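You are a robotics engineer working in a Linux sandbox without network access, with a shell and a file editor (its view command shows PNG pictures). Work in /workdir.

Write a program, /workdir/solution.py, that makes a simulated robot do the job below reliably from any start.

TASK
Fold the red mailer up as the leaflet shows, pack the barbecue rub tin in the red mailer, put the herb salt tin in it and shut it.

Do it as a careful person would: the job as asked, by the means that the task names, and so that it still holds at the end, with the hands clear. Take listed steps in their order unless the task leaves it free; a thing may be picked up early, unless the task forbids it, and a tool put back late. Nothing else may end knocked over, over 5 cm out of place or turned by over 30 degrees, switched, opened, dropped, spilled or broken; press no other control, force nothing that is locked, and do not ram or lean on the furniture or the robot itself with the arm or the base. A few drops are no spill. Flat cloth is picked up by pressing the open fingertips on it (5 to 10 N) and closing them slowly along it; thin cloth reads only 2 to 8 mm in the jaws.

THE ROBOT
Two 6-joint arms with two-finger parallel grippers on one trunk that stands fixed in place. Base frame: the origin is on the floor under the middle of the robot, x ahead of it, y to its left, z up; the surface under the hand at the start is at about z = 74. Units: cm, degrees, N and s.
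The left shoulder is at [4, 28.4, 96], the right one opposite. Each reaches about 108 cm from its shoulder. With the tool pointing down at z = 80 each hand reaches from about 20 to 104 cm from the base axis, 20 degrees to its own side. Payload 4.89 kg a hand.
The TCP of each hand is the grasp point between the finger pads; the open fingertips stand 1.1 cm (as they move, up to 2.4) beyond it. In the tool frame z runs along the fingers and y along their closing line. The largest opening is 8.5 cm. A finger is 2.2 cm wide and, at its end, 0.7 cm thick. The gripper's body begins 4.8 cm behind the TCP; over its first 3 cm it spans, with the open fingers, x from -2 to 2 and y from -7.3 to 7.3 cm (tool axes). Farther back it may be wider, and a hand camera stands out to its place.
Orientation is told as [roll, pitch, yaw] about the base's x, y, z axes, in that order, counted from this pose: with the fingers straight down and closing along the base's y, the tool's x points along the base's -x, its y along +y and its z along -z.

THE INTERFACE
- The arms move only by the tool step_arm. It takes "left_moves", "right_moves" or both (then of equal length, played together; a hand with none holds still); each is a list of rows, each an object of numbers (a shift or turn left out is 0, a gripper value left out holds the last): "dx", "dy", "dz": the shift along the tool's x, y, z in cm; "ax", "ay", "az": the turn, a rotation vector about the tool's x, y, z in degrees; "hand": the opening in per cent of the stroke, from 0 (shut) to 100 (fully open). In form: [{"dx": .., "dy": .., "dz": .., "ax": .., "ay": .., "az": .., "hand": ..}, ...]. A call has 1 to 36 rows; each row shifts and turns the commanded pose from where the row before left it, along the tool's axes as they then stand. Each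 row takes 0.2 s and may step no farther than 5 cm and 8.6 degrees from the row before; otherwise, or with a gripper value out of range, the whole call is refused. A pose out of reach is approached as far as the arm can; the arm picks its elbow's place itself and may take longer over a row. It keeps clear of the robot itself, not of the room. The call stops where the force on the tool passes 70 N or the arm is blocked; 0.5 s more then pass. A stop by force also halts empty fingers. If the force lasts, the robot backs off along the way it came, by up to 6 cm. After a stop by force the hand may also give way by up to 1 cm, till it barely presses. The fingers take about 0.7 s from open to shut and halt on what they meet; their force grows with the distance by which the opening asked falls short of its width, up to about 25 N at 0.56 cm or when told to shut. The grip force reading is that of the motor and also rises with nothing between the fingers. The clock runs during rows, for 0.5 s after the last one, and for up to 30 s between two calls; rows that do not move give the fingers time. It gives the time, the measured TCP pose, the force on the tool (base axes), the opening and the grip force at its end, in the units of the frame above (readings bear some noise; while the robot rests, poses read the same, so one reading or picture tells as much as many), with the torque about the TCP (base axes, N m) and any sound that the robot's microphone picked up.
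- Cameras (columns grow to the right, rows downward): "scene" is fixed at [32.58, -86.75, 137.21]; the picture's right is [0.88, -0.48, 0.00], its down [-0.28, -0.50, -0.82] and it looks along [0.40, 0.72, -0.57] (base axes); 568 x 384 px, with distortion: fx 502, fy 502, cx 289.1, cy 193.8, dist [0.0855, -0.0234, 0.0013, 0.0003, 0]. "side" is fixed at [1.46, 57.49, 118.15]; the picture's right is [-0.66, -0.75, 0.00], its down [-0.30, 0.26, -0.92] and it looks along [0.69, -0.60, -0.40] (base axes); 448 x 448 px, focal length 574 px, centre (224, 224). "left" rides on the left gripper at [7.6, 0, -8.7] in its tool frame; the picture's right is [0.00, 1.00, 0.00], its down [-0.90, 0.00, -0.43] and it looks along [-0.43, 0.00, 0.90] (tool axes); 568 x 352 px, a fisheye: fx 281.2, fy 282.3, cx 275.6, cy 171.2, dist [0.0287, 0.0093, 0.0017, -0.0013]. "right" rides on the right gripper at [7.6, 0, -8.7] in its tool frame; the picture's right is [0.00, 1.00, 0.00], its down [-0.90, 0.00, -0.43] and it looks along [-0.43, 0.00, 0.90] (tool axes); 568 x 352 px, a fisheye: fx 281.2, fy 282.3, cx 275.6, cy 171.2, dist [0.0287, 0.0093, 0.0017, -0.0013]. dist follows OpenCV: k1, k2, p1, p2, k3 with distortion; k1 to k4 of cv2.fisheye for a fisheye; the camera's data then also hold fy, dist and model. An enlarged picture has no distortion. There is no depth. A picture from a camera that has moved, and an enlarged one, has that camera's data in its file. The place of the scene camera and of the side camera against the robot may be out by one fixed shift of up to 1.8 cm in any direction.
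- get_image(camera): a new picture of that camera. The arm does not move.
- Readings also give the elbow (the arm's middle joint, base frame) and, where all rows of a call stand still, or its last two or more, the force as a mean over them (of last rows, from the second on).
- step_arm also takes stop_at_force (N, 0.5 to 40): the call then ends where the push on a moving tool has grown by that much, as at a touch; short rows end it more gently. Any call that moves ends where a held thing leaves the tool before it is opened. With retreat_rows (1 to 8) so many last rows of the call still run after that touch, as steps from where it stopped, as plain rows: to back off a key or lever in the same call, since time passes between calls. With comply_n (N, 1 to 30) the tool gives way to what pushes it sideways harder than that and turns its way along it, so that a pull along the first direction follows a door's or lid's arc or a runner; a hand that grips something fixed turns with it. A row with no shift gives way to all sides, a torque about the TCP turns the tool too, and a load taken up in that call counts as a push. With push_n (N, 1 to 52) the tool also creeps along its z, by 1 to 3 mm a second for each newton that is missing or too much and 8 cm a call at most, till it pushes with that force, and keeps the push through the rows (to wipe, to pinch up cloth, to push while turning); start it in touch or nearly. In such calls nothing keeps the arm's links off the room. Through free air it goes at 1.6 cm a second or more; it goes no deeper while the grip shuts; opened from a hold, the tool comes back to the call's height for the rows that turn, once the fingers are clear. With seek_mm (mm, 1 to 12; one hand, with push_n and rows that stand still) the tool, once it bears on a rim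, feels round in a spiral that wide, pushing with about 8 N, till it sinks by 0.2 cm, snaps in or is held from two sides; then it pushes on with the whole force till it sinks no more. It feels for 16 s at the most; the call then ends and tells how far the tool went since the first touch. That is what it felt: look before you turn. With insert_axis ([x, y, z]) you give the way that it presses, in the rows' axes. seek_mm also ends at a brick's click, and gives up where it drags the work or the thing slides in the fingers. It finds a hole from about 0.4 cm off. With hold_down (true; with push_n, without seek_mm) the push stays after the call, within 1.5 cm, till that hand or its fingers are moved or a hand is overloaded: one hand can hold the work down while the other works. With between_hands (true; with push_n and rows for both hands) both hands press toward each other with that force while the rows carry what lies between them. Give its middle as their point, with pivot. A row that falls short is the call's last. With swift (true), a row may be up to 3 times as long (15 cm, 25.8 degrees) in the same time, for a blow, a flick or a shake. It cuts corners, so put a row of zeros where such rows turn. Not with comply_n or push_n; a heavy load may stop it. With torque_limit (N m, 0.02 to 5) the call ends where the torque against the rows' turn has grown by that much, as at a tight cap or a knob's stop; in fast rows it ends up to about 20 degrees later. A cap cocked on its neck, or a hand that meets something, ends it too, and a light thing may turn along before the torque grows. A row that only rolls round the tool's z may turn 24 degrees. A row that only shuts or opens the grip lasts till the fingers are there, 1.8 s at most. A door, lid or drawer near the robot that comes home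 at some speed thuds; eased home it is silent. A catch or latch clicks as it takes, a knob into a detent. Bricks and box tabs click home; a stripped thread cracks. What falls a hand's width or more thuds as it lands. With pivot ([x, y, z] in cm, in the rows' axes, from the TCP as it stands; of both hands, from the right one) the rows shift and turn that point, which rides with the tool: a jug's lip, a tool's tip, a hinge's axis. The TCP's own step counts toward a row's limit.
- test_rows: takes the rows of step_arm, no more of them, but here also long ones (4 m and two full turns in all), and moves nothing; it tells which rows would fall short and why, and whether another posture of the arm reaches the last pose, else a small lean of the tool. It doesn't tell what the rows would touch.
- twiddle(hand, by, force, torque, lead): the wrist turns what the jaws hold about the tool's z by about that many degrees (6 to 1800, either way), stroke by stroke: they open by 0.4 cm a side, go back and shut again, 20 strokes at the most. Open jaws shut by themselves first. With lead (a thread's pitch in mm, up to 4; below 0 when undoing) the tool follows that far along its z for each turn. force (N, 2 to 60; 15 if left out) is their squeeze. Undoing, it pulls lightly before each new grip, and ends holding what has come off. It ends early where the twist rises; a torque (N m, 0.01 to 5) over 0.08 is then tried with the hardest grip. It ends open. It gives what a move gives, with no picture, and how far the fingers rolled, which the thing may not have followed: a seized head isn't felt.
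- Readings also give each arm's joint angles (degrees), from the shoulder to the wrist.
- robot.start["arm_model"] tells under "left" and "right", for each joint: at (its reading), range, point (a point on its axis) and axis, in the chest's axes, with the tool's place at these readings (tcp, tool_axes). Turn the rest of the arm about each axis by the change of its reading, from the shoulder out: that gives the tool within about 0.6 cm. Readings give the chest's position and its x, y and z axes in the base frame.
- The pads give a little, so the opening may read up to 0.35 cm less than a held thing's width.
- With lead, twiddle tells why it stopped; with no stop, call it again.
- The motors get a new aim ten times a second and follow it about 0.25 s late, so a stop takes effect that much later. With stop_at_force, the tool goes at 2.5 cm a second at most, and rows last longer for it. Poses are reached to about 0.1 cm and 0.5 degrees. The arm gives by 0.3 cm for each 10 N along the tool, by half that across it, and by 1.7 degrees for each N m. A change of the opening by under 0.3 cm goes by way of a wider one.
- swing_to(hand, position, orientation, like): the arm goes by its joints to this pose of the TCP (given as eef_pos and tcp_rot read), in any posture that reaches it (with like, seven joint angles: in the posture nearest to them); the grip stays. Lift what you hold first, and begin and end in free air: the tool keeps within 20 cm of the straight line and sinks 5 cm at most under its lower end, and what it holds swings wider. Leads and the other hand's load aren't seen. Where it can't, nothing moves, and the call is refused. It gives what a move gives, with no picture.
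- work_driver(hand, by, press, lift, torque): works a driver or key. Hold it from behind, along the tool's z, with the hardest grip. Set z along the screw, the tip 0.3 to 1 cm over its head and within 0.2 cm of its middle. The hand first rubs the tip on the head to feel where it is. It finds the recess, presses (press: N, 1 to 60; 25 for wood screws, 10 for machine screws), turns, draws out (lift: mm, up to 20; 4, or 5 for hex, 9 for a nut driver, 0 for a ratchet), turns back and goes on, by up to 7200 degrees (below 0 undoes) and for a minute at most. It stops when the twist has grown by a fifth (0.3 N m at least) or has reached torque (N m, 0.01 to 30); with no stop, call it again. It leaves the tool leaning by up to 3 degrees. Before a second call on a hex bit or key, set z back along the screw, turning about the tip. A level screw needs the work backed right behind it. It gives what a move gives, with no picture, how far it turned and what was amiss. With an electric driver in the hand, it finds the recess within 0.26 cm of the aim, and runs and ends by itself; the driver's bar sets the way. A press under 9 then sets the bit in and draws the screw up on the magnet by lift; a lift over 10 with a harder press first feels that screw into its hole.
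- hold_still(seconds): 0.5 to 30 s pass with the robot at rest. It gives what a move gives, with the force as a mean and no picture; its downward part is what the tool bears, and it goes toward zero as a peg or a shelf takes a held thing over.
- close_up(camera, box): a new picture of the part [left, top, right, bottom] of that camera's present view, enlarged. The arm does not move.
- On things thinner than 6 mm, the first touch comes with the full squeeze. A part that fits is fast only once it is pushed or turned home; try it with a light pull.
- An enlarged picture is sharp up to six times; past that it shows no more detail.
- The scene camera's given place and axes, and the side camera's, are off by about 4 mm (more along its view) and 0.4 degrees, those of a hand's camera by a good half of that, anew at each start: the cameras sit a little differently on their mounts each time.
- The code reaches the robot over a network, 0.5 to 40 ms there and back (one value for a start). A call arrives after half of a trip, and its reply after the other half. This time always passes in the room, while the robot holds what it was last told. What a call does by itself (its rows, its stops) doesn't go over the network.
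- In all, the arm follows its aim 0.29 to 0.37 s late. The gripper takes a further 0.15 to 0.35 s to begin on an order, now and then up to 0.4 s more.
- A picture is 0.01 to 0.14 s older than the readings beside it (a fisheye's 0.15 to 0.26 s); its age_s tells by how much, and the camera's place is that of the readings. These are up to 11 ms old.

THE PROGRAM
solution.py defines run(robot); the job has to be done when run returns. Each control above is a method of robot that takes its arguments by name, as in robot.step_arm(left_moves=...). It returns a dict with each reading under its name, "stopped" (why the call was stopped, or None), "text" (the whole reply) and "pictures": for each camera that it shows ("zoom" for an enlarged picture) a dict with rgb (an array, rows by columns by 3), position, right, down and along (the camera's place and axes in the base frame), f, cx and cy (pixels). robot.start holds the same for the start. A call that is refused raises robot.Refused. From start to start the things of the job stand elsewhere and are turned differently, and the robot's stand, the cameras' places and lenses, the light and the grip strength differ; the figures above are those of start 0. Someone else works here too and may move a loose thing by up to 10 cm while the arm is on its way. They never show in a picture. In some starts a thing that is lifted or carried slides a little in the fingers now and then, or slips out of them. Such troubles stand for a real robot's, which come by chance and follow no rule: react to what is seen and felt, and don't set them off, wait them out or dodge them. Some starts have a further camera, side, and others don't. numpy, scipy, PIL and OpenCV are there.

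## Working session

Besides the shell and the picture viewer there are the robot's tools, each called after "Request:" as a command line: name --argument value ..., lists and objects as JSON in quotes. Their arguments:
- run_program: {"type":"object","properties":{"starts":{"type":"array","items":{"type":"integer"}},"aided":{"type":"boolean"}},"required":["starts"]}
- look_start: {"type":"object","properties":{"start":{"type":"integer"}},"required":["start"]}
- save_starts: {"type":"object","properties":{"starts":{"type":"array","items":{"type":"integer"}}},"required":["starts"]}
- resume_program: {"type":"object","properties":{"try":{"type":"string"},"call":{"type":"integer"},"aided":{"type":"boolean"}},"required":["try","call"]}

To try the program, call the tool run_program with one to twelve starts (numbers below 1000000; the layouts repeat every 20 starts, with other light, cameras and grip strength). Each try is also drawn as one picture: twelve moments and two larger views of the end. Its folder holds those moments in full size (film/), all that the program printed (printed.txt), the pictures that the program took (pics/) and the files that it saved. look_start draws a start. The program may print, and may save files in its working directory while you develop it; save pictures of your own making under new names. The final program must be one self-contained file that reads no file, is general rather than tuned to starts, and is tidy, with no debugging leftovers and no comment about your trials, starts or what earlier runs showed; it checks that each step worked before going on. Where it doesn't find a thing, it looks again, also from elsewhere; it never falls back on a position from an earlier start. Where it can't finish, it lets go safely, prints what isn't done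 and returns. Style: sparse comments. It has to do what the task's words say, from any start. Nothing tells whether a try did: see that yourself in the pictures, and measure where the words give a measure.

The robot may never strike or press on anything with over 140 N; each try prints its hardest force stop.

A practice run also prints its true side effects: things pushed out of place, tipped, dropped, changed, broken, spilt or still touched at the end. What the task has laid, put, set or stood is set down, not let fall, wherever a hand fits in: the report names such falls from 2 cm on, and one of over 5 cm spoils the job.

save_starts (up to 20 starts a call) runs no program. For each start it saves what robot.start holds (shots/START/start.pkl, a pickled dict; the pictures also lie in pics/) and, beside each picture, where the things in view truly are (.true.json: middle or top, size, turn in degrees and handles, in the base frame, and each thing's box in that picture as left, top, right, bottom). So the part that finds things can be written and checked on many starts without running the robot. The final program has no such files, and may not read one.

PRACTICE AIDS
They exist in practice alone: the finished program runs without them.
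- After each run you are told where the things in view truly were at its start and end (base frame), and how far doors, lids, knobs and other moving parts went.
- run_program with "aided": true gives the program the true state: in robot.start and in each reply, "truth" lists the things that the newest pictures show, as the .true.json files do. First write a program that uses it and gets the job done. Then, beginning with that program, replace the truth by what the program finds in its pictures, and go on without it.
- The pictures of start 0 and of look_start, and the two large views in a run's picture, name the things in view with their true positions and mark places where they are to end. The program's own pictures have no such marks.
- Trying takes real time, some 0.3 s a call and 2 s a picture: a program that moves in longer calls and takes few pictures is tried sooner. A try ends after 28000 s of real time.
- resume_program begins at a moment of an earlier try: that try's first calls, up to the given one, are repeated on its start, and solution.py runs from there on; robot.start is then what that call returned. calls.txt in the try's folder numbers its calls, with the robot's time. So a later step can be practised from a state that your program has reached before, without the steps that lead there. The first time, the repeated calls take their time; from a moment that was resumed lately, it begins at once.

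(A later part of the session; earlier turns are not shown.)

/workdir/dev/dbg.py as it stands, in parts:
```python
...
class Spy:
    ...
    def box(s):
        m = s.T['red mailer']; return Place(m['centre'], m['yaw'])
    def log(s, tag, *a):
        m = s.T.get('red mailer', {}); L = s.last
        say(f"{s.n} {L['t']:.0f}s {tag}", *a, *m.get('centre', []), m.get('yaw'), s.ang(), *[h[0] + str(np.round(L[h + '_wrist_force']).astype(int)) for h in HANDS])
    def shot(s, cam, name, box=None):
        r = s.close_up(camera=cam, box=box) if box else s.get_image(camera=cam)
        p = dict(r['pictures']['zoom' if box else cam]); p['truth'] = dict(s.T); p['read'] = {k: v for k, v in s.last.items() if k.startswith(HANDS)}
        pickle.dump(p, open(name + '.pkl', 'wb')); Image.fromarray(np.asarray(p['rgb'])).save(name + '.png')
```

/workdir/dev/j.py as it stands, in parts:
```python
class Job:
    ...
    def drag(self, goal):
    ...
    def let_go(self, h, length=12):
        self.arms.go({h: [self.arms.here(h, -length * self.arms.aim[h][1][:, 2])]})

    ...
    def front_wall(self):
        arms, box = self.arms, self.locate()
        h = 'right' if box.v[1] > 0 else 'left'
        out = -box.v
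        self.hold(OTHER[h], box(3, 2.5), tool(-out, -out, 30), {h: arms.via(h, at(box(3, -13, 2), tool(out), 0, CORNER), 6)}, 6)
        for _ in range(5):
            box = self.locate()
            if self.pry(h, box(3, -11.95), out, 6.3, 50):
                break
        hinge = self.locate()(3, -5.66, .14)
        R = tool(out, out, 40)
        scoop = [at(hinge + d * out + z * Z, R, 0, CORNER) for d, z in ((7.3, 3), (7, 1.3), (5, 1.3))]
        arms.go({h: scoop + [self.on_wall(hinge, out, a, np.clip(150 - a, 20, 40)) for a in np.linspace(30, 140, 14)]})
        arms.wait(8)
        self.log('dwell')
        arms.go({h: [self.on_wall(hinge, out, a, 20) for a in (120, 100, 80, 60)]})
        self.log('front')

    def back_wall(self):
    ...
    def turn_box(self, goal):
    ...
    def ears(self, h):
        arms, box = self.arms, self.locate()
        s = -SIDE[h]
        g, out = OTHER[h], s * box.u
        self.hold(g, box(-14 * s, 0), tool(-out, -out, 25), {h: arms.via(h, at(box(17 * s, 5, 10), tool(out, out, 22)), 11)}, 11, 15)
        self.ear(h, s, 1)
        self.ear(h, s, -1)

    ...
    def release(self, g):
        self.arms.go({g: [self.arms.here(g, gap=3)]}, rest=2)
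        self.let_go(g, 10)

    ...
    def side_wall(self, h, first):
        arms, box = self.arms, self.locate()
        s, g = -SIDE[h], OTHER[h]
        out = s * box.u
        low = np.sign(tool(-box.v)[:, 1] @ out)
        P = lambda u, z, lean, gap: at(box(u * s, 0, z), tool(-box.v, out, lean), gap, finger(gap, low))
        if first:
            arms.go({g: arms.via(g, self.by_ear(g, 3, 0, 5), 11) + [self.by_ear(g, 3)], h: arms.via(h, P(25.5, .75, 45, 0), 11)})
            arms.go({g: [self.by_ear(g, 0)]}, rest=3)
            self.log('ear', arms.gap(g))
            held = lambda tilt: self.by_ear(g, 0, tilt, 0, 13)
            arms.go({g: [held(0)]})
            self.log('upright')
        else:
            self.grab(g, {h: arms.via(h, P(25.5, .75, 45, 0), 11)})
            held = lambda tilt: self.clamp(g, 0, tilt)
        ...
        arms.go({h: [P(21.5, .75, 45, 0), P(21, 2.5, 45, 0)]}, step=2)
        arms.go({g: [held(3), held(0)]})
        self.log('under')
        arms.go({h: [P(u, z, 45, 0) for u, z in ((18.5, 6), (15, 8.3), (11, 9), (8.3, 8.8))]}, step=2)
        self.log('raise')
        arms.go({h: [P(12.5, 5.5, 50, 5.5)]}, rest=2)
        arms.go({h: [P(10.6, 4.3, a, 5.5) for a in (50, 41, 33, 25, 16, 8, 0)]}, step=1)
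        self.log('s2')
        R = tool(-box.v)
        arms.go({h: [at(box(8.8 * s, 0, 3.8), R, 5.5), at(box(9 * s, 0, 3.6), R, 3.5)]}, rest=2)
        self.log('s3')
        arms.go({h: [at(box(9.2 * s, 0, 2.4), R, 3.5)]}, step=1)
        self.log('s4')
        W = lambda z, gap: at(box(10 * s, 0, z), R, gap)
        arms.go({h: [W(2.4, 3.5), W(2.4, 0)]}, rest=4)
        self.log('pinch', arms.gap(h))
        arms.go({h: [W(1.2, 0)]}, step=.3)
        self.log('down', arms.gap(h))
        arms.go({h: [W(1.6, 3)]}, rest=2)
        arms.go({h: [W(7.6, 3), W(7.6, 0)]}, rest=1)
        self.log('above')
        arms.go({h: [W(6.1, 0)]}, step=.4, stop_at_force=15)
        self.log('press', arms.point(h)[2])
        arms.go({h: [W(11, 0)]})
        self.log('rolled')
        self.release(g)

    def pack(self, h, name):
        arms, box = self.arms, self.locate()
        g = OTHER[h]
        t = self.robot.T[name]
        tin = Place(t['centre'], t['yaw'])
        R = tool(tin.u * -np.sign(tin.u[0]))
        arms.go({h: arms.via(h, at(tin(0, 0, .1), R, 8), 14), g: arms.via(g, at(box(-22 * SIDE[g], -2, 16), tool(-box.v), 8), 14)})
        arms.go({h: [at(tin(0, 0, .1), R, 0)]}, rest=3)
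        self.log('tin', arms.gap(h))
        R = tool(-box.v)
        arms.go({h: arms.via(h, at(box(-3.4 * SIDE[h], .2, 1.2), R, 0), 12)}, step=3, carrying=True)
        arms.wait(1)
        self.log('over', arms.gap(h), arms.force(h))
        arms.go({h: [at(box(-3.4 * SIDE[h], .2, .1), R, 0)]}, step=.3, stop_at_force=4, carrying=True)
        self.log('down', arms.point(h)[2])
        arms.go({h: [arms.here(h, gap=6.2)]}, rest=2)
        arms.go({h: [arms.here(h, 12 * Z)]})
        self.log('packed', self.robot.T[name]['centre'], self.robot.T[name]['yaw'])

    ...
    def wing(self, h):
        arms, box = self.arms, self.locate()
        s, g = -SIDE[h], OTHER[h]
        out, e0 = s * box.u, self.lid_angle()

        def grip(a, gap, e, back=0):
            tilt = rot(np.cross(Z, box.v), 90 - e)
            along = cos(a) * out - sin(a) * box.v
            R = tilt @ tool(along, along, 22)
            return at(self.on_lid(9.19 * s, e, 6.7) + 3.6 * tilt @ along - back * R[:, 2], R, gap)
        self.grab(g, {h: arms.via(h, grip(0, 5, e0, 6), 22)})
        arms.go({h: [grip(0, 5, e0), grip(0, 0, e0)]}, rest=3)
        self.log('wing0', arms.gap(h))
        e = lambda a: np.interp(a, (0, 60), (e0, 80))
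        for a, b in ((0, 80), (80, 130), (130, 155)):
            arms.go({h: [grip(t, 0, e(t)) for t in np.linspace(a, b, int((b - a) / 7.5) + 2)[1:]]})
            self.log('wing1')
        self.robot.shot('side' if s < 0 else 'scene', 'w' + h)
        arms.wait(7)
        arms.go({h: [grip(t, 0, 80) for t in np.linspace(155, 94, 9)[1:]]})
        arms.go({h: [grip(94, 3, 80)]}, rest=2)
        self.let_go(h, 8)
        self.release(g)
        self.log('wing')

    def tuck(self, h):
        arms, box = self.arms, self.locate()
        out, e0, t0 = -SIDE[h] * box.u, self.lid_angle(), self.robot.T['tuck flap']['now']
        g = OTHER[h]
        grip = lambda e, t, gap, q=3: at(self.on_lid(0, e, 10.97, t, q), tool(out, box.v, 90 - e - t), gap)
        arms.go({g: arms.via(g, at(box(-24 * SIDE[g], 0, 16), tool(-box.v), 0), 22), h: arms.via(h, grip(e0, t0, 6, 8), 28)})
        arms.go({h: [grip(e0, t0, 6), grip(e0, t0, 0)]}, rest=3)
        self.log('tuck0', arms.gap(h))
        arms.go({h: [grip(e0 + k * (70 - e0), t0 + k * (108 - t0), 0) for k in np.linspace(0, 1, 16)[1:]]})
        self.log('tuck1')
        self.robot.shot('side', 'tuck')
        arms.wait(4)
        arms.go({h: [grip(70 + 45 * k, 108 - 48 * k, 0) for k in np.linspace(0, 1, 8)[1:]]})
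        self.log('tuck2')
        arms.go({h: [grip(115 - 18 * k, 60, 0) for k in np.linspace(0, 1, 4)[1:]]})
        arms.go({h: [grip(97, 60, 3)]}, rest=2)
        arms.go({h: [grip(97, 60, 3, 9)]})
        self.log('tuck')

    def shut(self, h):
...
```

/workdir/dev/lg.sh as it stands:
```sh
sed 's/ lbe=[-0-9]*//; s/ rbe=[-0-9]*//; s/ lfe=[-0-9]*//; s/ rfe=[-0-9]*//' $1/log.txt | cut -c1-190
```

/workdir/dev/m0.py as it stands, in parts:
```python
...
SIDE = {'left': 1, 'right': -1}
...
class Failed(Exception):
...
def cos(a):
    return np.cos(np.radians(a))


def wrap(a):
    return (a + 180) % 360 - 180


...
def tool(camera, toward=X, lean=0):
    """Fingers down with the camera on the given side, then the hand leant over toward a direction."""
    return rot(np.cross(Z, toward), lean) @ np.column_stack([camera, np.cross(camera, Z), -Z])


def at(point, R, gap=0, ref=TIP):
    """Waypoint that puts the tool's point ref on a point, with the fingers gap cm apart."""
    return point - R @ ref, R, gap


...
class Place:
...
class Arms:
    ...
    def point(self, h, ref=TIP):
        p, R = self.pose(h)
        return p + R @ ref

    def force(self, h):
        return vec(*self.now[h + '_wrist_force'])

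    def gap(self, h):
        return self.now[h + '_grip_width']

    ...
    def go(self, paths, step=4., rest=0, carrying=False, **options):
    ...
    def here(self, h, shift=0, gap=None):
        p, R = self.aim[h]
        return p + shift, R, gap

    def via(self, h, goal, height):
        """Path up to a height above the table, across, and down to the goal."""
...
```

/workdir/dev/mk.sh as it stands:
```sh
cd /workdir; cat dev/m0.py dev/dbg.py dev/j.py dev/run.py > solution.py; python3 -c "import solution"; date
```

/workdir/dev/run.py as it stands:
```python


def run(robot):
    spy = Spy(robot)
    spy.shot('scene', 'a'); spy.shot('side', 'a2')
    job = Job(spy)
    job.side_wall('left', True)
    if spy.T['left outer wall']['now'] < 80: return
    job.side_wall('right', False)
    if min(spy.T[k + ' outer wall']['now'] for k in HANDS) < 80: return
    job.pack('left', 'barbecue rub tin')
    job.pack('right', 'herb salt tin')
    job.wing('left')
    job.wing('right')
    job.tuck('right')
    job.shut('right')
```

Request:
resume_program --try "022_start5" --call 92 --aided true

```text
start 5: the program ran to its end; ended at 259 s after 21 calls; force stops 0; side effects: none; picture: runs/026_start5/film.png
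truly, at the start (base frame, cm): red mailer middle [71.4, 11.7, 74.1], turned 177.0 degrees; barbecue rub tin middle [66.3, 34.4, 74.9], turned -145.0 degrees; red mailer inside top [71.4, 11.3, 74.3], turned 177.0 degrees; herb salt tin middle [78.6, -31.4, 74.9], turned -69.0 degrees; red mailer tuck flap middle [70.0, -14.0, 74.1], turned to -0.0 degrees (shut 90.0, open 0.0); red mailer right front ear middle [59.4, 21.0, 74.1], turned to -0.0 degrees (shut 90.0, open 0.0); red mailer right lid wing middle [58.9, -5.1, 74.1], turned to 0.0 degrees (shut 90.0, open 0.0); red mailer lid middle [70.4, -5.7, 74.1], turned to -0.0 degrees (shut 90.0, open 0.0); red mailer front wall middle [71.9, 20.5, 74.1], turned to 0.0 degrees (shut 90.0, open 0.0); red mailer right outer wall middle [57.9, 12.5, 74.1], turned to -0.0 degrees (shut 90.0, open 0.0); red mailer right wall top middle [54.4, 12.6, 74.1], turned to 0.0 degrees (shut 90.0, open 0.0); red mailer right inner wall middle [51.0, 12.8, 74.1], turned to 0.0 degrees (shut 90.0, open 0.0); red mailer left lid wing middle [81.9, -6.4, 74.1], turned to 0.0 degrees (shut 90.0, open 0.0); red mailer back wall middle [70.9, 2.9, 74.1], turned to -0.0 degrees (shut 90.0, open 0.0); red mailer right back ear middle [58.4, 3.7, 74.1], turned to 0.0 degrees (shut 90.0, open 0.0); red mailer left front ear middle [84.4, 19.7, 74.1], turned to -0.0 degrees (shut 90.0, open 0.0)
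truly, at the end (base frame, cm): red mailer middle [58.2, 0.3, 74.1], turned -92.0 degrees; barbecue rub tin middle [66.3, 34.4, 74.9], turned -145.0 degrees; red mailer inside top [58.6, 0.3, 74.3], turned -92.0 degrees; herb salt tin middle [78.6, -31.4, 74.9], turned -69.0 degrees; red mailer left inner wall middle [58.5, 11.8, 81.0], turned to 61.9 degrees (shut 90.0, open 0.0); red mailer left wall top middle [58.6, 14.6, 79.4], turned to 41.6 degrees (shut 90.0, open 0.0); red mailer left front ear middle [54.9, 10.4, 77.5], turned to 90.0 degrees (shut 90.0, open 0.0); red mailer left back ear middle [62.3, 10.2, 77.6], turned to 89.4 degrees (shut 90.0, open 0.0); red mailer right front ear middle [54.2, -9.6, 77.5], turned to 89.6 degrees (shut 90.0, open 0.0); red mailer left outer wall middle [58.6, 12.6, 76.6], turned to 50.4 degrees (shut 90.0, open 0.0); red mailer left lid wing middle [69.0, 11.5, 84.5], turned to 0.4 degrees (shut 90.0, open 0.0); red mailer right back ear middle [61.6, -9.9, 77.6], turned to 87.7 degrees (shut 90.0, open 0.0); red mailer right lid wing middle [68.3, -11.6, 84.5], turned to 0.8 degrees (shut 90.0, open 0.0); red mailer right outer wall middle [57.7, -13.2, 74.2], turned to 0.5 degrees (shut 90.0, open 0.0); red mailer front wall middle [52.1, 0.5, 77.2], turned to 81.7 degrees (shut 90.0, open 0.0); red mailer lid middle [68.6, -0.1, 84.5], turned to -29.0 degrees (shut 90.0, open 0.0)
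truly, parts that move: red mailer tuck flap turns from 90 (shut) to 0 (open) degrees: -0 at the start, -0 to -0 on the way, -0 at the end; red mailer right front ear turns from 90 (shut) to 0 (open) degrees: -0 at the start, -0 to 89.8 on the way, 89.6 at the end; red mailer right lid wing turns from 90 (shut) to 0 (open) degrees: 0 at the start, 0 to 0.9 on the way, 0.8 at the end; red mailer lid turns from 90 (shut) to 0 (open) degrees: -0 at the start, -29 to -0 on the way, -29 at the end; red mailer front wall turns from 90 (shut) to 0 (open) degrees: 0 at the start, 0 to 81.7 on the way, 81.7 at the end; red mailer right outer wall turns from 90 (shut) to 0 (open) degrees: -0 at the start, -0.1 to 4.5 on the way, 0.5 at the end; red mailer right wall top turns from 90 (shut) to 0 (open) degrees: 0 at the start, 0 to 0.9 on the way, 0.8 at the end; red mailer right inner wall turns from 90 (shut) to 0 (open) degrees: 0 at the start, 0 to 0.5 on the way, 0.5 at the end
```

```bash
cd /workdir; sh dev/lg.sh runs/026_start5 | sed 's/liw=9. low=9. lwt=8.//; s/riw=9. row=9. rwt=8.//'
```

```text
4 231s ear 0.26 57.9 0.0 74.2 -90.0 bw=78 fw=82 l=-29 l[ 1 -1  0] r[0 0 0]
5 232s upright 57.9 0.1 74.2 -90.0 bw=90 fw=82 l=-29 l[0 0 1] r[1 0 0]
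6 233s tilt 58.0 0.1 75.3 -91.0 bw=90 fw=82 l=-29 row=4 l[-1  0  0] r[0 0 0]
8 236s under 57.9 0.2 74.5 -90.0 bw=90 fw=82 liw=7 low=15 lwt=8 l=-29 l[ 0  0 -1] r[0 0 0]
9 239s raise 57.7 -0.1 74.2 -89.0 bw=90 fw=82 liw=12 low=90 lwt=28 l=-29 l[0 3 2] r[ 1 -3  1]
11 243s s2 57.4 -0.2 74.2 -88.0 bw=90 fw=82 liw=50 low=90 lwt=70 l=-29 l[1 0 2] r[0 0 0]
12 245s s3 57.6 0.0 74.2 -89.0 bw=90 fw=82 liw=70 low=87 lwt=71 l=-29 l[ 0 -2  1] r[0 2 0]
13 246s s4 57.6 0.0 74.2 -89.0 bw=90 fw=82 liw=74 low=88 lwt=80 l=-29 l[ 0 -1  2] r[ 0  1 -1]
14 248s pinch 0.91 57.8 0.1 74.2 -90.0 bw=90 fw=82 liw=111 low=90 lwt=70 l=-29 l[ 1 -1  0] r[0 1 0]
15 250s down 0.91 57.8 0.1 74.2 -90.0 bw=90 fw=82 liw=110 low=90 lwt=70 l=-29 l[-3  2 26] r[0 2 0]
17 254s above 58.2 0.3 74.2 -92.0 bw=90 fw=82 liw=67 low=51 lwt=44 l=-29 l[1 0 2] r[0 1 0]
18 255s press 80.7300146216213 58.2 0.3 74.2 -92.0 bw=90 fw=82 liw=71 low=50 lwt=47 l=-29 l[ 0 -1 15] r[0 2 0]
19 256s rolled 58.2 0.3 74.2 -92.0 bw=90 fw=82 liw=62 low=50 lwt=42 l=-29 l[-1  0  1] r[ 0  0 -1]
```

```bash
cd /workdir && python3 - <<'E'
s=open('dev/j.py').read()
a=s.index("        arms.go({h: [at(box(9.2 * s, 0, 2.4), R, 3.5)]}, step=1)"); b=s.index("        self.log('rolled')")
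s=s[:a]+'''        W = lambda u, v, z, lean, gap: at(box(u * s, v, z), tool(-box.v, -box.v, lean), gap)
        arms.go({h: [W(9.1, 1, 3, 16, 3.5), W(9.2, 2.2, 2.9, 32, 3.5), W(9.2, 3.1, 3.3, 47, 3.5)]}, step=1)
        self.log('s4')
        arms.go({h: [W(10, 3.1, 3.3, 47, 3), W(10, 3.1, 3.3, 47, .7)]}, rest=4)
        self.log('pinch', arms.gap(h))
        for z in (2.8, 2.3, 1.8, 1.3):
            done = arms.go({h: [W(10, 3.1, z, 47, .7)]}, step=.3, stop_at_force=22)
            self.log('press', arms.gap(h), arms.point(h)[2])
            if not done or 'click' in arms.now['text']: break
        self.robot.shot('side' if s < 0 else 'scene', 's5' + h)
        arms.go({h: [arms.here(h, gap=3)]}, rest=2)
        arms.go({h: [W(10, 2, 11, 30, 3)]})
'''+s[b:]
open('dev/j.py','w').write(s)
E
sh dev/mk.sh
```

```text
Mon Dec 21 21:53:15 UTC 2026
```

Request:
resume_program --try "022_start5" --call 92 --aided true

```text
start 5: the program ran to its end; ended at 459 s after 108 calls; force stops 0; side effects: none; picture: runs/027_start5/film.png
truly, at the start (base frame, cm): red mailer middle [71.4, 11.7, 74.1], turned 177.0 degrees; barbecue rub tin middle [66.3, 34.4, 74.9], turned -145.0 degrees; red mailer inside top [71.4, 11.3, 74.3], turned 177.0 degrees; herb salt tin middle [78.6, -31.4, 74.9], turned -69.0 degrees; red mailer tuck flap middle [70.0, -14.0, 74.1], turned to -0.0 degrees (shut 90.0, open 0.0); red mailer right front ear middle [59.4, 21.0, 74.1], turned to -0.0 degrees (shut 90.0, open 0.0); red mailer right lid wing middle [58.9, -5.1, 74.1], turned to 0.0 degrees (shut 90.0, open 0.0); red mailer lid middle [70.4, -5.7, 74.1], turned to -0.0 degrees (shut 90.0, open 0.0); red mailer front wall middle [71.9, 20.5, 74.1], turned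 to 0.0 degrees (shut 90.0, open 0.0); red mailer right outer wall middle [57.9, 12.5, 74.1], turned to -0.0 degrees (shut 90.0, open 0.0); red mailer right wall top middle [54.4, 12.6, 74.1], turned to 0.0 degrees (shut 90.0, open 0.0); red mailer right inner wall middle [51.0, 12.8, 74.1], turned to 0.0 degrees (shut 90.0, open 0.0); red mailer left lid wing middle [81.9, -6.4, 74.1], turned to 0.0 degrees (shut 90.0, open 0.0); red mailer back wall middle [70.9, 2.9, 74.1], turned to -0.0 degrees (shut 90.0, open 0.0); red mailer right back ear middle [58.4, 3.7, 74.1], turned to 0.0 degrees (shut 90.0, open 0.0); red mailer left front ear middle [84.4, 19.7, 74.1], turned to -0.0 degrees (shut 90.0, open 0.0)
truly, at the end (base frame, cm): red mailer middle [41.2, 22.7, 8.5], turned -82.0 degrees; barbecue rub tin middle [67.9, 34.6, 74.9], turned -144.0 degrees; red mailer inside top [40.9, 22.7, 8.7], turned -82.0 degrees; herb salt tin middle [58.4, -6.2, 74.9], turned -4.0 degrees
truly, parts that move: red mailer tuck flap turns from 90 (shut) to 0 (open) degrees: -0 at the start, -0 to 0.7 on the way, 0.7 at the end; red mailer right front ear turns from 90 (shut) to 0 (open) degrees: -0 at the start, -0 to 90.3 on the way, 89.5 at the end; red mailer right lid wing turns from 90 (shut) to 0 (open) degrees: 0 at the start, 0 to 0.9 on the way, 0.8 at the end; red mailer lid turns from 90 (shut) to 0 (open) degrees: -0 at the start, -29.3 to -0 on the way, -29.3 at the end; red mailer front wall turns from 90 (shut) to 0 (open) degrees: 0 at the start, 0 to 90 on the way, 89.9 at the end; red mailer right outer wall turns from 90 (shut) to 0 (open) degrees: -0 at the start, -0.1 to 90.5 on the way, 89.6 at the end; red mailer right wall top turns from 90 (shut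) to 0 (open) degrees: 0 at the start, 0 to 90.8 on the way, 80 at the end; red mailer right inner wall turns from 90 (shut) to 0 (open) degrees: 0 at the start, 0 to 109.1 on the way, 99.2 at the end
```

```bash
cd /workdir; sh dev/lg.sh runs/027_start5 | sed 's/liw=9. low=9. lwt=8.//; s/riw=9. row=9. rwt=8.//'
```

```text
4 231s ear 0.26 58.0 0.1 74.2 -90.0 bw=78 fw=82 l=-29 l[ 1 -1  0] r[0 0 0]
5 232s upright 58.0 0.2 74.2 -91.0 bw=90 fw=82 l=-29 l[0 0 1] r[0 0 0]
6 233s tilt 58.2 0.1 75.3 -91.0 bw=90 fw=82 l=-29 row=4 l[-1  0  0] r[0 0 0]
8 236s under 58.0 0.2 74.4 -91.0 bw=90 fw=82 liw=7 low=15 lwt=8 l=-29 l[ 0  0 -1] r[ 0 -1  0]
9 239s raise 57.8 -0.1 74.2 -89.0 bw=90 fw=82 liw=12 low=90 lwt=29 l=-29 l[0 3 1] r[ 0 -4  0]
11 243s s2 57.5 -0.2 74.2 -88.0 bw=90 fw=82 liw=50 low=90 lwt=69 l=-29 l[0 0 1] r[0 1 0]
12 245s s3 57.7 0.0 74.2 -89.0 bw=90 fw=82 liw=71 low=88 lwt=70 l=-29 l[ 0 -1  1] r[0 2 0]
13 248s s4 58.6 0.4 74.2 -94.0 bw=90 fw=82 liw=73 low=90 lwt=77 l=-29 l[-1  2  5] r[ 0 -2  0]
14 250s pinch 1.12 58.7 0.2 74.2 -94.0 bw=91 fw=82 liw=111 low=90 lwt=68 l=-29 l[-3  5  4] r[ 3 -4  1]
15 251s press 1.12 77.29627986774136 58.7 0.2 74.2 -94.0 bw=91 fw=82 liw=111 low=90 lwt=69 l=-29 l[-2  5 11] r[ 2 -4 -1]
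16 252s press 1.07 76.91635949295576 58.7 0.2 74.2 -94.0 bw=91 fw=82 liw=111 low=90 lwt=69 l=-29 l[ 0  3 15] r[ 2 -3  0]
17 253s press 1.1 76.64714950286609 58.7 0.2 74.2 -94.0 bw=91 fw=82 liw=110 low=90 lwt=70 l=-29 l[ 1  4 24] r[ 4 -3  1]
18 254s press 1.18 76.49587616665029 58.7 0.2 74.2 -94.0 bw=91 fw=82 liw=106 low=90 lwt=74 l=-29 l[ 1  8 38] r[ 5 -3  0]
21 259s rolled 58.5 0.4 74.2 -94.0 bw=90 fw=82 liw=104 low=90 lwt=75 l=-29 l[0 0 0] r[0 0 1]
25 268s clamp 0.27 58.4 0.4 74.2 -94.0 bw=89 fw=90 liw=105 low=90 lwt=74 l=-29 l[0 0 0] r[0 0 1]
26 269s tilt 58.3 0.5 75.3 -94.0 bw=89 fw=90 liw=105 low=90 lwt=74 l=-29 l[ 0 -1  0] r[0 0 0]
28 271s under 58.3 0.4 74.2 -94.0 bw=83 fw=90 liw=105 low=90 lwt=74 l=-29 riw=8 row=16 rwt=8 l[1 2 1] r[ 0  0 -1]
29 274s raise 58.4 0.6 74.2 -93.0 bw=83 fw=90 liw=105 low=90 lwt=74 l=-29 riw=12 row=90 rwt=29 l[ 0  4 -1] r[ 0 -4  1]
31 278s s2 58.3 0.4 74.2 -94.0 bw=83 fw=90 liw=105 low=90 lwt=74 l=-29 riw=31 row=90 rwt=85 l[-1  0  0] r[0 0 2]
32 280s s3 58.3 0.3 74.2 -94.0 bw=84 fw=90 liw=105 low=90 lwt=74 l=-29 riw=48 row=90 rwt=88 l[ 1 -2  0] r[-2  2  0]
33 282s s4 58.3 0.4 74.2 -94.0 bw=84 fw=90 liw=105 low=90 lwt=74 l=-29 riw=60 row=89 rwt=91 l[ 1 -1  0] r[-1  2  2]
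34 284s pinch 1.22 58.3 0.3 74.1 -94.0 bw=84 fw=90 liw=105 low=90 lwt=74 l=-29 riw=106 row=90 rwt=70 l[ 1 -3 -1] r[0 1 5]
35 286s press 1.08 77.33168412919322 58.3 0.3 74.2 -94.0 bw=84 fw=90 liw=105 low=90 lwt=74 l=-29 riw=109 row=90 rwt=69 l[ 0 -3 -1] r[-1 -1 12]
36 286s press 0.96 76.70859337994659 58.3 0.4 74.2 -94.0 bw=84 fw=90 liw=105 low=90 lwt=74 l=-29 riw=103 row=90 rwt=78 l[ 1  0 -1] r[-1 -3 11]
  * 37  0.0, 0.0004], [0.0, 1.0, 0.0], [-0.0004, 0.0, 1.0]] heard: click, click
37 288s press 0.96 76.54627240281118 58.3 0.4 74.2 -94.0 bw=84 fw=90 liw=105 low=90 lwt=74 l=-29 riw=100 row=90 rwt=80 l[ 0  0 -1] r[ 0 -4 23]
40 292s rolled 58.3 0.4 74.2 -94.0 bw=84 fw=90 liw=105 low=90 lwt=74 l=-29  l[-1  1  0] r[0 0 0]
44 302s tin 4.63 58.3 0.4 74.1 -94.0 bw=84 fw=90 liw=105 low=90 lwt=74 l=-29  l[-4  4 36] r[-1  0  0]
  ! 45 stopped in row 4 (left hand): the held thing left the tool; the commanded pose is now the measured one
46 305s over 0.04 [0.  0.5 0.2] 58.3 0.4 74.1 -94.0 bw=84 fw=90 liw=105 low=90 lwt=74 l=-29  l[0 0 0] r[0 0 0]
48 321s down 75.12000731081065 58.2 -0.2 74.1 -94.0 bw=83 fw=90 liw=106 low=90 lwt=73 l=-29  l[ 0 -1  0] r[0 0 0]
50 324s packed [67.9, 34.6, 74.9] -144.0 58.5 -2.8 74.1 -94.0 bw=83 fw=90 liw=107 low=90 lwt=72 l=-29  l[0 0 0] r[ 0 -1  0]
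52 330s tin 5.4 58.5 -2.8 74.1 -94.0 bw=83 fw=90 liw=107 low=90 lwt=72 l=-29  l[1 0 0] r[0 0 2]
  * 54  [[1.0, 0.0, 0.0], [0.0, 1.0, 0.0], [0.0, 0.0, 1.0]] heard: thud
54 335s over 5.4 [-0.5 -0.9 -1.6] 41.3 22.7 8.5 -82.0 bw=83 fw=90 liw=107 low=90 lwt=72 l=-29  l[0 0 0] r[ 0 -1 -2]
55 337s down 74.1000146216213 41.3 22.7 8.5 -82.0 bw=83 fw=90 liw=107 low=90 lwt=72 l=-29  l[ 0 -1 -1] r[0 0 0]
57 340s packed [58.4, -6.2, 74.9] -4.0 41.3 22.7 8.5 -82.0 bw=83 fw=90 liw=107 low=90 lwt=72 l=-29  l[-1  0  0] r[0 1 1]
59 346s clamp 0.0 41.3 22.7 8.5 -82.0 bw=83 fw=90 liw=107 low=90 lwt=72 l=-29  l[0 0 0] r[-1  0 -1]
60 349s wing0 0.01 41.3 22.7 8.5 -82.0 bw=83 fw=90 liw=107 low=90 lwt=72 l=-29  l[0 1 0] r[0 0 0]
61 352s wing1 41.3 22.7 8.5 -82.0 bw=83 fw=90 liw=107 low=90 lwt=72 l=-29  l[0 0 0] r[ 0  0 -1]
62 354s wing1 41.3 22.7 8.5 -82.0 bw=83 fw=90 liw=107 low=90 lwt=72 l=-29  l[0 0 0] r[1 0 0]
63 355s wing1 41.3 22.7 8.5 -82.0 bw=83 fw=90 liw=107 low=90 lwt=72 l=-29  l[0 0 0] r[0 0 0]
70 371s wing 41.2 22.7 8.5 -82.0 bw=83 fw=90 liw=107 low=90 lwt=72 l=-29  l[0 1 1] r[0 0 0]
72 376s clamp 0.0 41.2 22.7 8.5 -82.0 bw=83 fw=90 liw=107 low=90 lwt=72 l=-29  l[1 0 0] r[ 0 -1  0]
73 380s wing0 0.0 41.2 22.7 8.5 -82.0 bw=83 fw=90 liw=107 low=90 lwt=72 l=-29  l[ 1 -1  0] r[-1  1  0]
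74 382s wing1 41.2 22.7 8.5 -82.0 bw=83 fw=90 liw=107 low=90 lwt=72 l=-29  l[1 0 0] r[0 0 0]
75 384s wing1 41.2 22.7 8.5 -82.0 bw=83 fw=90 liw=107 low=90 lwt=72 l=-29  l[ 0 -1 -1] r[0 0 0]
76 386s wing1 41.2 22.7 8.5 -82.0 bw=83 fw=90 liw=107 low=90 lwt=72 l=-29  l[0 0 0] r[-1  0 -1]
83 402s wing 41.2 22.7 8.5 -82.0 bw=83 fw=90 liw=107 low=90 lwt=72 l=-29  l[-1 -1  0] r[0 0 0]
  * 84  row 12 (row 12: joint 3 at its end (1 is at the shoulder); short by 0.6 cm and 3.0 degrees) left joints allow a turn ab
  * 85 n: row 1 (row 1: joint 3 at its end (1 is at the shoulder); short by 1.8 cm and 5.0 degrees) right joints allow a turn a
85 406s tuck0 6.0 41.2 22.7 8.5 -82.0 bw=83 fw=90 liw=107 low=90 lwt=72 l=-29  l[0 0 0] r[ 0 -1  0]
  * 86 n: row 1 (row 1: joint 3 at its end (1 is at the shoulder); short by 1.7 cm and 5.0 degrees) right joints allow a turn a
86 407s tuck1 41.2 22.7 8.5 -82.0 bw=83 fw=90 liw=107 low=90 lwt=72 l=-29  l[-1  0  0] r[0 0 0]
  * 89  arm can: row 13 (row 13: the arm would meet the other arm; short by 0.3 cm and 3.0 degrees) right joints allow a turn a
89 415s tuck2 41.2 22.7 8.5 -82.0 bw=83 fw=90 liw=107 low=90 lwt=72 l=-29  l[-1  0  0] r[ 0  0 -1]
  * 90 he arm can: row 1 (row 1: the arm would meet the other arm; short by 3.9 cm and 5.0 degrees) right joints allow a turn a
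  * 91 he arm can: row 1 (row 1: the arm would meet the other arm; short by 2.6 cm and 2.0 degrees) right joints allow a turn a
  * 92 he arm can: row 1 (row 1: the arm would meet the other arm; short by 3.7 cm and 2.0 degrees) right joints allow a turn a
92 418s tuck 41.2 22.7 8.5 -82.0 bw=83 fw=90 liw=107 low=90 lwt=72 l=-29  l[0 1 1] r[ 0  0 -1]
  * 93  row 13 (row 13: joint 3 at its end (1 is at the shoulder); short by 0.7 cm and 4.0 degrees) right joints allow a turn a
  * 94 n: row 1 (row 1: joint 3 at its end (1 is at the shoulder); short by 1.9 cm and 4.0 degrees) right joints allow a turn a
94 423s half 41.2 22.7 8.5 -82.0 bw=83 fw=90 liw=107 low=90 lwt=72 l=-29  l[0 0 0] r[-1  0  0]
96 427s stop 41.2 22.7 8.5 -82.0 bw=83 fw=90 liw=107 low=90 lwt=72 l=-29  l[-1  0  0] r[0 0 0]
98 435s in 41.2 22.7 8.5 -82.0 bw=83 fw=90 liw=107 low=90 lwt=72 l=-29  l[0 1 0] r[0 0 0]
99 437s in 41.2 22.7 8.5 -82.0 bw=83 fw=90 liw=107 low=90 lwt=72 l=-29  l[0 1 1] r[ 0  0 -2]
  * 100 he arm can: row 3 (row 3: the arm would meet the other arm; short by 0.5 cm and 0.0 degrees) right joints allow a turn a
100 438s in 41.2 22.7 8.5 -82.0 bw=83 fw=90 liw=107 low=90 lwt=72 l=-29  l[1 1 0] r[ 0  0 -1]
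  * 102 he arm can: row 1 (row 1: the arm would meet the other arm; short by 0.9 cm and 0.0 degrees) right joints allow a turn a
102 439s free 41.2 22.7 8.5 -82.0 bw=83 fw=90 liw=107 low=90 lwt=72 l=-29  l[0 0 1] r[ 1  0 -1]
104 444s home 41.2 22.7 8.5 -82.0 bw=83 fw=90 liw=107 low=90 lwt=72 l=-29  l[ 1  0 -1] r[0 1 0]
105 452s home 41.2 22.7 8.5 -82.0 bw=83 fw=90 liw=107 low=90 lwt=72 l=-29  l[1 0 0] r[0 0 0]
106 454s shut 41.2 22.7 8.5 -82.0 bw=83 fw=90 liw=107 low=90 lwt=72 l=-29  l[0 0 0] r[0 1 0]
107 459s shut 41.2 22.7 8.5 -82.0 bw=83 fw=90 liw=107 low=90 lwt=72 l=-29  l[0 0 0] r[0 0 0]
```

```bash
cd /workdir
python3 - <<'E'
s=open('dev/j.py').read()
s=s.replace("np.clip(150 - a, 20, 40)) for a in np.linspace(30, 140, 14)]","np.clip(150 - a, 20, 40)) for a in np.linspace(30, 156, 16)]")
s=s.replace("P = lambda u, z, lean, gap: at(box(u * s, 0, z)","P = lambda u, z, lean, gap: at(box(u * s, 2.7, z)").replace("P(25.5, .75, 45, 0)","P(26, .75, 45, 0)")
a=s.index("        R = tool(-box.v)\n        arms.go({h: [at(box(8.8 * s"); b=s.index("        self.log('rolled')")
s=s[:a]+'''        W = lambda u, v, z, lean, gap: at(box(u * s, v, z), tool(-box.v, -box.v, lean), gap)
        arms.go({h: [W(8.8, 2.7, 3.8, 0, 5.5), W(9, 2.7, 3.6, 0, 3.5)]}, rest=2)
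        self.log('s3')
        arms.go({h: [W(9.1, 2.8, 3, 16, 3.5), W(9.2, 2.9, 2.9, 32, 3.5), W(9.2, 3.1, 3.3, 47, 3.5)]}, step=1)
        self.log('s4')
        arms.go({h: [W(10, 3.1, 3.3, 47, 3), W(10, 3.1, 3.3, 47, .7)]}, rest=4)
        self.log('pinch', arms.gap(h))
        for z in (2.8, 2.3, 1.8, 1.3):
            done = arms.go({h: [W(10, 3.1, z, 47, .7)]}, step=.3, stop_at_force=22)
            self.log('press', arms.gap(h), arms.point(h)[2])
            clicked = 'click' in arms.now['text']
            if not done or clicked: break
        arms.go({h: [arms.here(h, gap=3)]}, rest=2)
        arms.go({h: [W(10, 2, 11, 30, 3)]})
'''+s[b:]
s=s.replace('''        self.log('rolled')
        self.release(g)
''','''        self.log('rolled')
        self.release(g)
        if not clicked: raise Failed('no click')
''')
a=s.index("        t = self.robot.T[name]\n"); b=s.index("        R = tool(-box.v)\n        arms.go({h: arms.via(h, at(box(-3.4")
s=s[:a]+'''
        def over(z):
            t = self.robot.T[name]
            tin = Place(t['centre'], t['yaw'])
            return at(tin(0, 0, z), tool(tin.u * -np.sign(tin.u[0])), 8.3)
        arms.go({h: arms.via(h, over(9), 14), g: arms.via(g, at(box(-22 * SIDE[g], -2, 16), tool(-box.v), 8), 14)})
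        self.robot.shot(h, 'tin' + h)
        arms.go({h: [over(3), over(.1)]})
        arms.go({h: [arms.here(h, gap=0)]}, rest=3)
        self.log('tin', arms.gap(h), self.robot.T[name]['centre'])
        if abs(arms.gap(h) - 5.3) > .4: raise Failed('no tin')
'''+s[b:]
s=s.replace('''        self.log('over', arms.gap(h), arms.force(h))
''','''        self.log('over', arms.gap(h), arms.force(h))
        if abs(arms.gap(h) - 5.3) > .4: raise Failed('lost tin')
''')
s=s.replace('''        self.log('wing0', arms.gap(h))
''','''        self.log('wing0', arms.gap(h))
        if arms.gap(h) < .1: raise Failed('no wing')
''').replace('''        self.log('tuck0', arms.gap(h))
''','''        self.log('tuck0', arms.gap(h))
        if not .1 < arms.gap(h) < 1: raise Failed('no tuck')
''')
open('dev/j.py','w').write(s)
open('dev/run.py','w').write('''

def run(robot):
    spy = Spy(robot)
    job = Job(spy)
    try:
        yaw = 0 if abs(wrap(job.box.yaw)) < 90 else 180
        job.drag(Place((job.edge + 14, -6 * cos(yaw)), yaw))
        job.front_wall()
        job.back_wall()
        job.turn_box(Place((np.clip(58, job.edge + 13, job.edge + 21), 0), -90))
        spy.shot('scene', 'b')
        if min(spy.T['back wall']['now'], spy.T['front wall']['now']) < 65: return
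        job.ears('right')
        job.ears('left')
        job.let_go('right')
        job.side_wall('left', True)
        job.side_wall('right', False)
        job.pack('left', 'barbecue rub tin')
        job.pack('right', 'herb salt tin')
        job.wing('left')
        job.wing('right')
        job.tuck('right')
        job.shut('right')
    except Failed as e:
        print(e)
''')
d=open('dev/dbg.py').read()
d=d.replace("""        r = s.close_up(camera=cam, box=box) if box""","""        if cam == 'side' and 'side' not in s.start['pictures'] and s.start['t'] == 0: cam = 'scene'
        r = s.close_up(camera=cam, box=box) if box""")
open('dev/dbg.py','w').write(d)
E
sh dev/mk.sh
```

```text
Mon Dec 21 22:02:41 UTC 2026
```

Request:
run_program --starts '[5,12]' --aided true

```text
start 5: the program ran to its end; ended at 296 s after 133 calls; force stops 0; side effects: none; picture: runs/028_start5/film.png
truly, at the start (base frame, cm): red mailer middle [71.4, 11.7, 74.1], turned 177.0 degrees; barbecue rub tin middle [66.3, 34.4, 74.9], turned -145.0 degrees; red mailer inside top [71.4, 11.3, 74.3], turned 177.0 degrees; herb salt tin middle [78.6, -31.4, 74.9], turned -69.0 degrees; red mailer tuck flap middle [70.0, -14.0, 74.1], turned to -0.0 degrees (shut 90.0, open 0.0); red mailer right front ear middle [59.4, 21.0, 74.1], turned to -0.0 degrees (shut 90.0, open 0.0); red mailer right lid wing middle [58.9, -5.1, 74.1], turned to 0.0 degrees (shut 90.0, open 0.0); red mailer lid middle [70.4, -5.7, 74.1], turned to -0.0 degrees (shut 90.0, open 0.0); red mailer front wall middle [71.9, 20.5, 74.1], turned to 0.0 degrees (shut 90.0, open 0.0); red mailer right outer wall middle [57.9, 12.5, 74.1], turned to -0.0 degrees (shut 90.0, open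 0.0); red mailer right wall top middle [54.4, 12.6, 74.1], turned to 0.0 degrees (shut 90.0, open 0.0); red mailer right inner wall middle [51.0, 12.8, 74.1], turned to 0.0 degrees (shut 90.0, open 0.0); red mailer left lid wing middle [81.9, -6.4, 74.1], turned to 0.0 degrees (shut 90.0, open 0.0); red mailer back wall middle [70.9, 2.9, 74.1], turned to -0.0 degrees (shut 90.0, open 0.0); red mailer right back ear middle [58.4, 3.7, 74.1], turned to 0.0 degrees (shut 90.0, open 0.0); red mailer left front ear middle [84.4, 19.7, 74.1], turned to -0.0 degrees (shut 90.0, open 0.0)
truly, at the end (base frame, cm): red mailer middle [58.1, 0.1, 74.1], turned -92.0 degrees; barbecue rub tin middle [66.3, 34.4, 74.9], turned -145.0 degrees; red mailer inside top [58.5, 0.1, 74.3], turned -92.0 degrees; herb salt tin middle [78.6, -31.4, 74.9], turned -69.0 degrees; red mailer left wall top middle [58.4, 10.2, 80.6], turned to 69.8 degrees (shut 90.0, open 0.0); red mailer left inner wall middle [58.4, 9.7, 77.6], turned to 107.6 degrees (shut 90.0, open 0.0); red mailer left outer wall middle [58.4, 10.5, 77.3], turned to 89.8 degrees (shut 90.0, open 0.0); red mailer left lid wing middle [66.3, 11.4, 85.5], turned to 0.4 degrees (shut 90.0, open 0.0); red mailer left front ear middle [55.1, 10.2, 77.3], turned to 89.5 degrees (shut 90.0, open 0.0); red mailer left back ear middle [61.5, 10.1, 77.1], turned to 89.5 degrees (shut 90.0, open 0.0); red mailer right lid wing middle [65.6, -11.6, 85.5], turned to 0.5 degrees (shut 90.0, open 0.0); red mailer right front ear middle [54.6, -9.8, 77.3], turned to 89.6 degrees (shut 90.0, open 0.0); red mailer right back ear middle [60.9, -10.0, 77.1], turned to 88.5 degrees (shut 90.0, open 0.0); red mailer lid middle [65.9, -0.1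, 85.5], turned to -25.1 degrees (shut 90.0, open 0.0); red mailer back wall middle [63.7, 0.0, 77.3], turned to 90.8 degrees (shut 90.0, open 0.0); red mailer front wall middle [52.4, 0.3, 77.3], turned to 87.8 degrees (shut 90.0, open 0.0)
truly, parts that move: red mailer tuck flap turns from 90 (shut) to 0 (open) degrees: -0 at the start, -20.1 to 49.1 on the way, 2.3 at the end; red mailer right front ear turns from 90 (shut) to 0 (open) degrees: -0 at the start, -51.7 to 152 on the way, 89.6 at the end; red mailer right lid wing turns from 90 (shut) to 0 (open) degrees: 0 at the start, 0 to 0.7 on the way, 0.5 at the end; red mailer lid turns from 90 (shut) to 0 (open) degrees: -0 at the start, -47.1 to 15.9 on the way, -25.1 at the end; red mailer front wall turns from 90 (shut) to 0 (open) degrees: 0 at the start, 0 to 152.9 on the way, 87.8 at the end; red mailer right outer wall turns from 90 (shut) to 0 (open) degrees: -0 at the start, -0.1 to 4 on the way, 0.5 at the end; red mailer right wall top turns from 90 (shut) to 0 (open) degrees: 0 at the start, -0.1 to 0.8 on the way, 0.8 at the end; red mailer right inner wall turns from 90 (shut) to 0 (open) degrees: 0 at the start, 0 to 0.5 on the way, 0.5 at the end
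no click

start 12: the program ran to its end; ended at 113 s after 46 calls; force stops 0; side effects: none; picture: runs/028_start12/film.png
truly, at the start (base frame, cm): red mailer middle [64.1, 4.4, 74.1], turned -28.0 degrees; barbecue rub tin middle [55.7, 38.9, 74.9], turned -158.0 degrees; red mailer inside top [64.3, 4.8, 74.3], turned -28.0 degrees; herb salt tin middle [64.3, -36.7, 74.9], turned 97.0 degrees; red mailer left lid wing middle [62.2, 25.2, 74.1], turned to 0.0 degrees (shut 90.0, open 0.0); red mailer right front ear middle [71.1, -9.1, 74.1], turned to -0.0 degrees (shut 90.0, open 0.0); red mailer left back ear middle [57.2, 17.9, 74.1], turned to 0.0 degrees (shut 90.0, open 0.0); red mailer tuck flap middle [76.2, 27.1, 74.1], turned to -0.0 degrees (shut 90.0, open 0.0); red mailer lid middle [72.3, 19.8, 74.1], turned to -0.0 degrees (shut 90.0, open 0.0); red mailer front wall middle [60.0, -3.3, 74.1], turned to 0.0 degrees (shut 90.0, open 0.0); red mailer left inner wall middle [46.1, 14.0, 74.1], turned to -0.0 degrees (shut 90.0, open 0.0); red mailer left wall top middle [49.1, 12.4, 74.1], turned to -0.0 degrees (shut 90.0, open 0.0); red mailer back wall middle [68.3, 12.2, 74.1], turned to -0.0 degrees (shut 90.0, open 0.0); red mailer left outer wall middle [52.2, 10.8, 74.1], turned to -0.0 degrees (shut 90.0, open 0.0); red mailer right outer wall middle [76.0, -2.0, 74.1], turned to -0.0 degrees (shut 90.0, open 0.0); red mailer right wall top middle [79.1, -3.6, 74.1], turned to 0.0 degrees (shut 90.0, open 0.0)
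truly, at the end (base frame, cm): red mailer middle [58.8, -0.1, 74.1], turned -90.0 degrees; barbecue rub tin middle [55.7, 38.9, 74.9], turned -158.0 degrees; red mailer inside top [59.2, -0.1, 74.3], turned -90.0 degrees; herb salt tin middle [64.3, -36.7, 74.9], turned 97.0 degrees; red mailer front wall middle [53.1, -0.1, 77.3], turned to 89.9 degrees (shut 90.0, open 0.0); red mailer left front ear middle [52.0, 12.2, 77.2], turned to -25.1 degrees (shut 90.0, open 0.0); red mailer right front ear middle [52.1, -12.4, 77.2], turned to -25.1 degrees (shut 90.0, open 0.0); red mailer back wall middle [66.3, -0.1, 76.7], turned to 53.4 degrees (shut 90.0, open 0.0); red mailer left inner wall middle [58.7, 20.3, 74.2], turned to -0.1 degrees (shut 90.0, open 0.0); red mailer lid middle [71.5, 0.0, 83.6], turned to -1.1 degrees (shut 90.0, open 0.0); red mailer left wall top middle [58.7, 16.9, 74.2], turned to -0.1 degrees (shut 90.0, open 0.0); red mailer left outer wall middle [58.7, 13.4, 74.2], turned to 0.2 degrees (shut 90.0, open 0.0); red mailer right outer wall middle [58.8, -13.6, 74.2], turned to 0.2 degrees (shut 90.0, open 0.0); red mailer left back ear middle [66.2, 12.4, 76.6], turned to -0.1 degrees (shut 90.0, open 0.0); red mailer right back ear middle [66.3, -12.6, 76.6], turned to -0.1 degrees (shut 90.0, open 0.0); red mailer right wall top middle [58.8, -17.1, 74.2], turned to -0.1 degrees (shut 90.0, open 0.0)
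truly, parts that move: red mailer left lid wing turns from 90 (shut) to 0 (open) degrees: 0 at the start, 0 to 0.4 on the way, 0.3 at the end; red mailer right front ear turns from 90 (shut) to 0 (open) degrees: -0 at the start, -49.1 to 0.4 on the way, -25.1 at the end; red mailer left back ear turns from 90 (shut) to 0 (open) degrees: 0 at the start, -0.1 to 0.5 on the way, -0.1 at the end; red mailer tuck flap turns from 90 (shut) to 0 (open) degrees: -0 at the start, -26.8 to 51 on the way, -2.1 at the end; red mailer lid turns from 90 (shut) to 0 (open) degrees: -0 at the start, -20 to 29.4 on the way, -1.1 at the end; red mailer front wall turns from 90 (shut) to 0 (open) degrees: 0 at the start, 0 to 152.2 on the way, 89.9 at the end; red mailer left inner wall turns from 90 (shut) to 0 (open) degrees: -0 at the start, -0.1 to -0 on the way, -0.1 at the end; red mailer left wall top turns from 90 (shut) to 0 (open) degrees: -0 at the start, -0.1 to -0 on the way, -0.1 at the end
```

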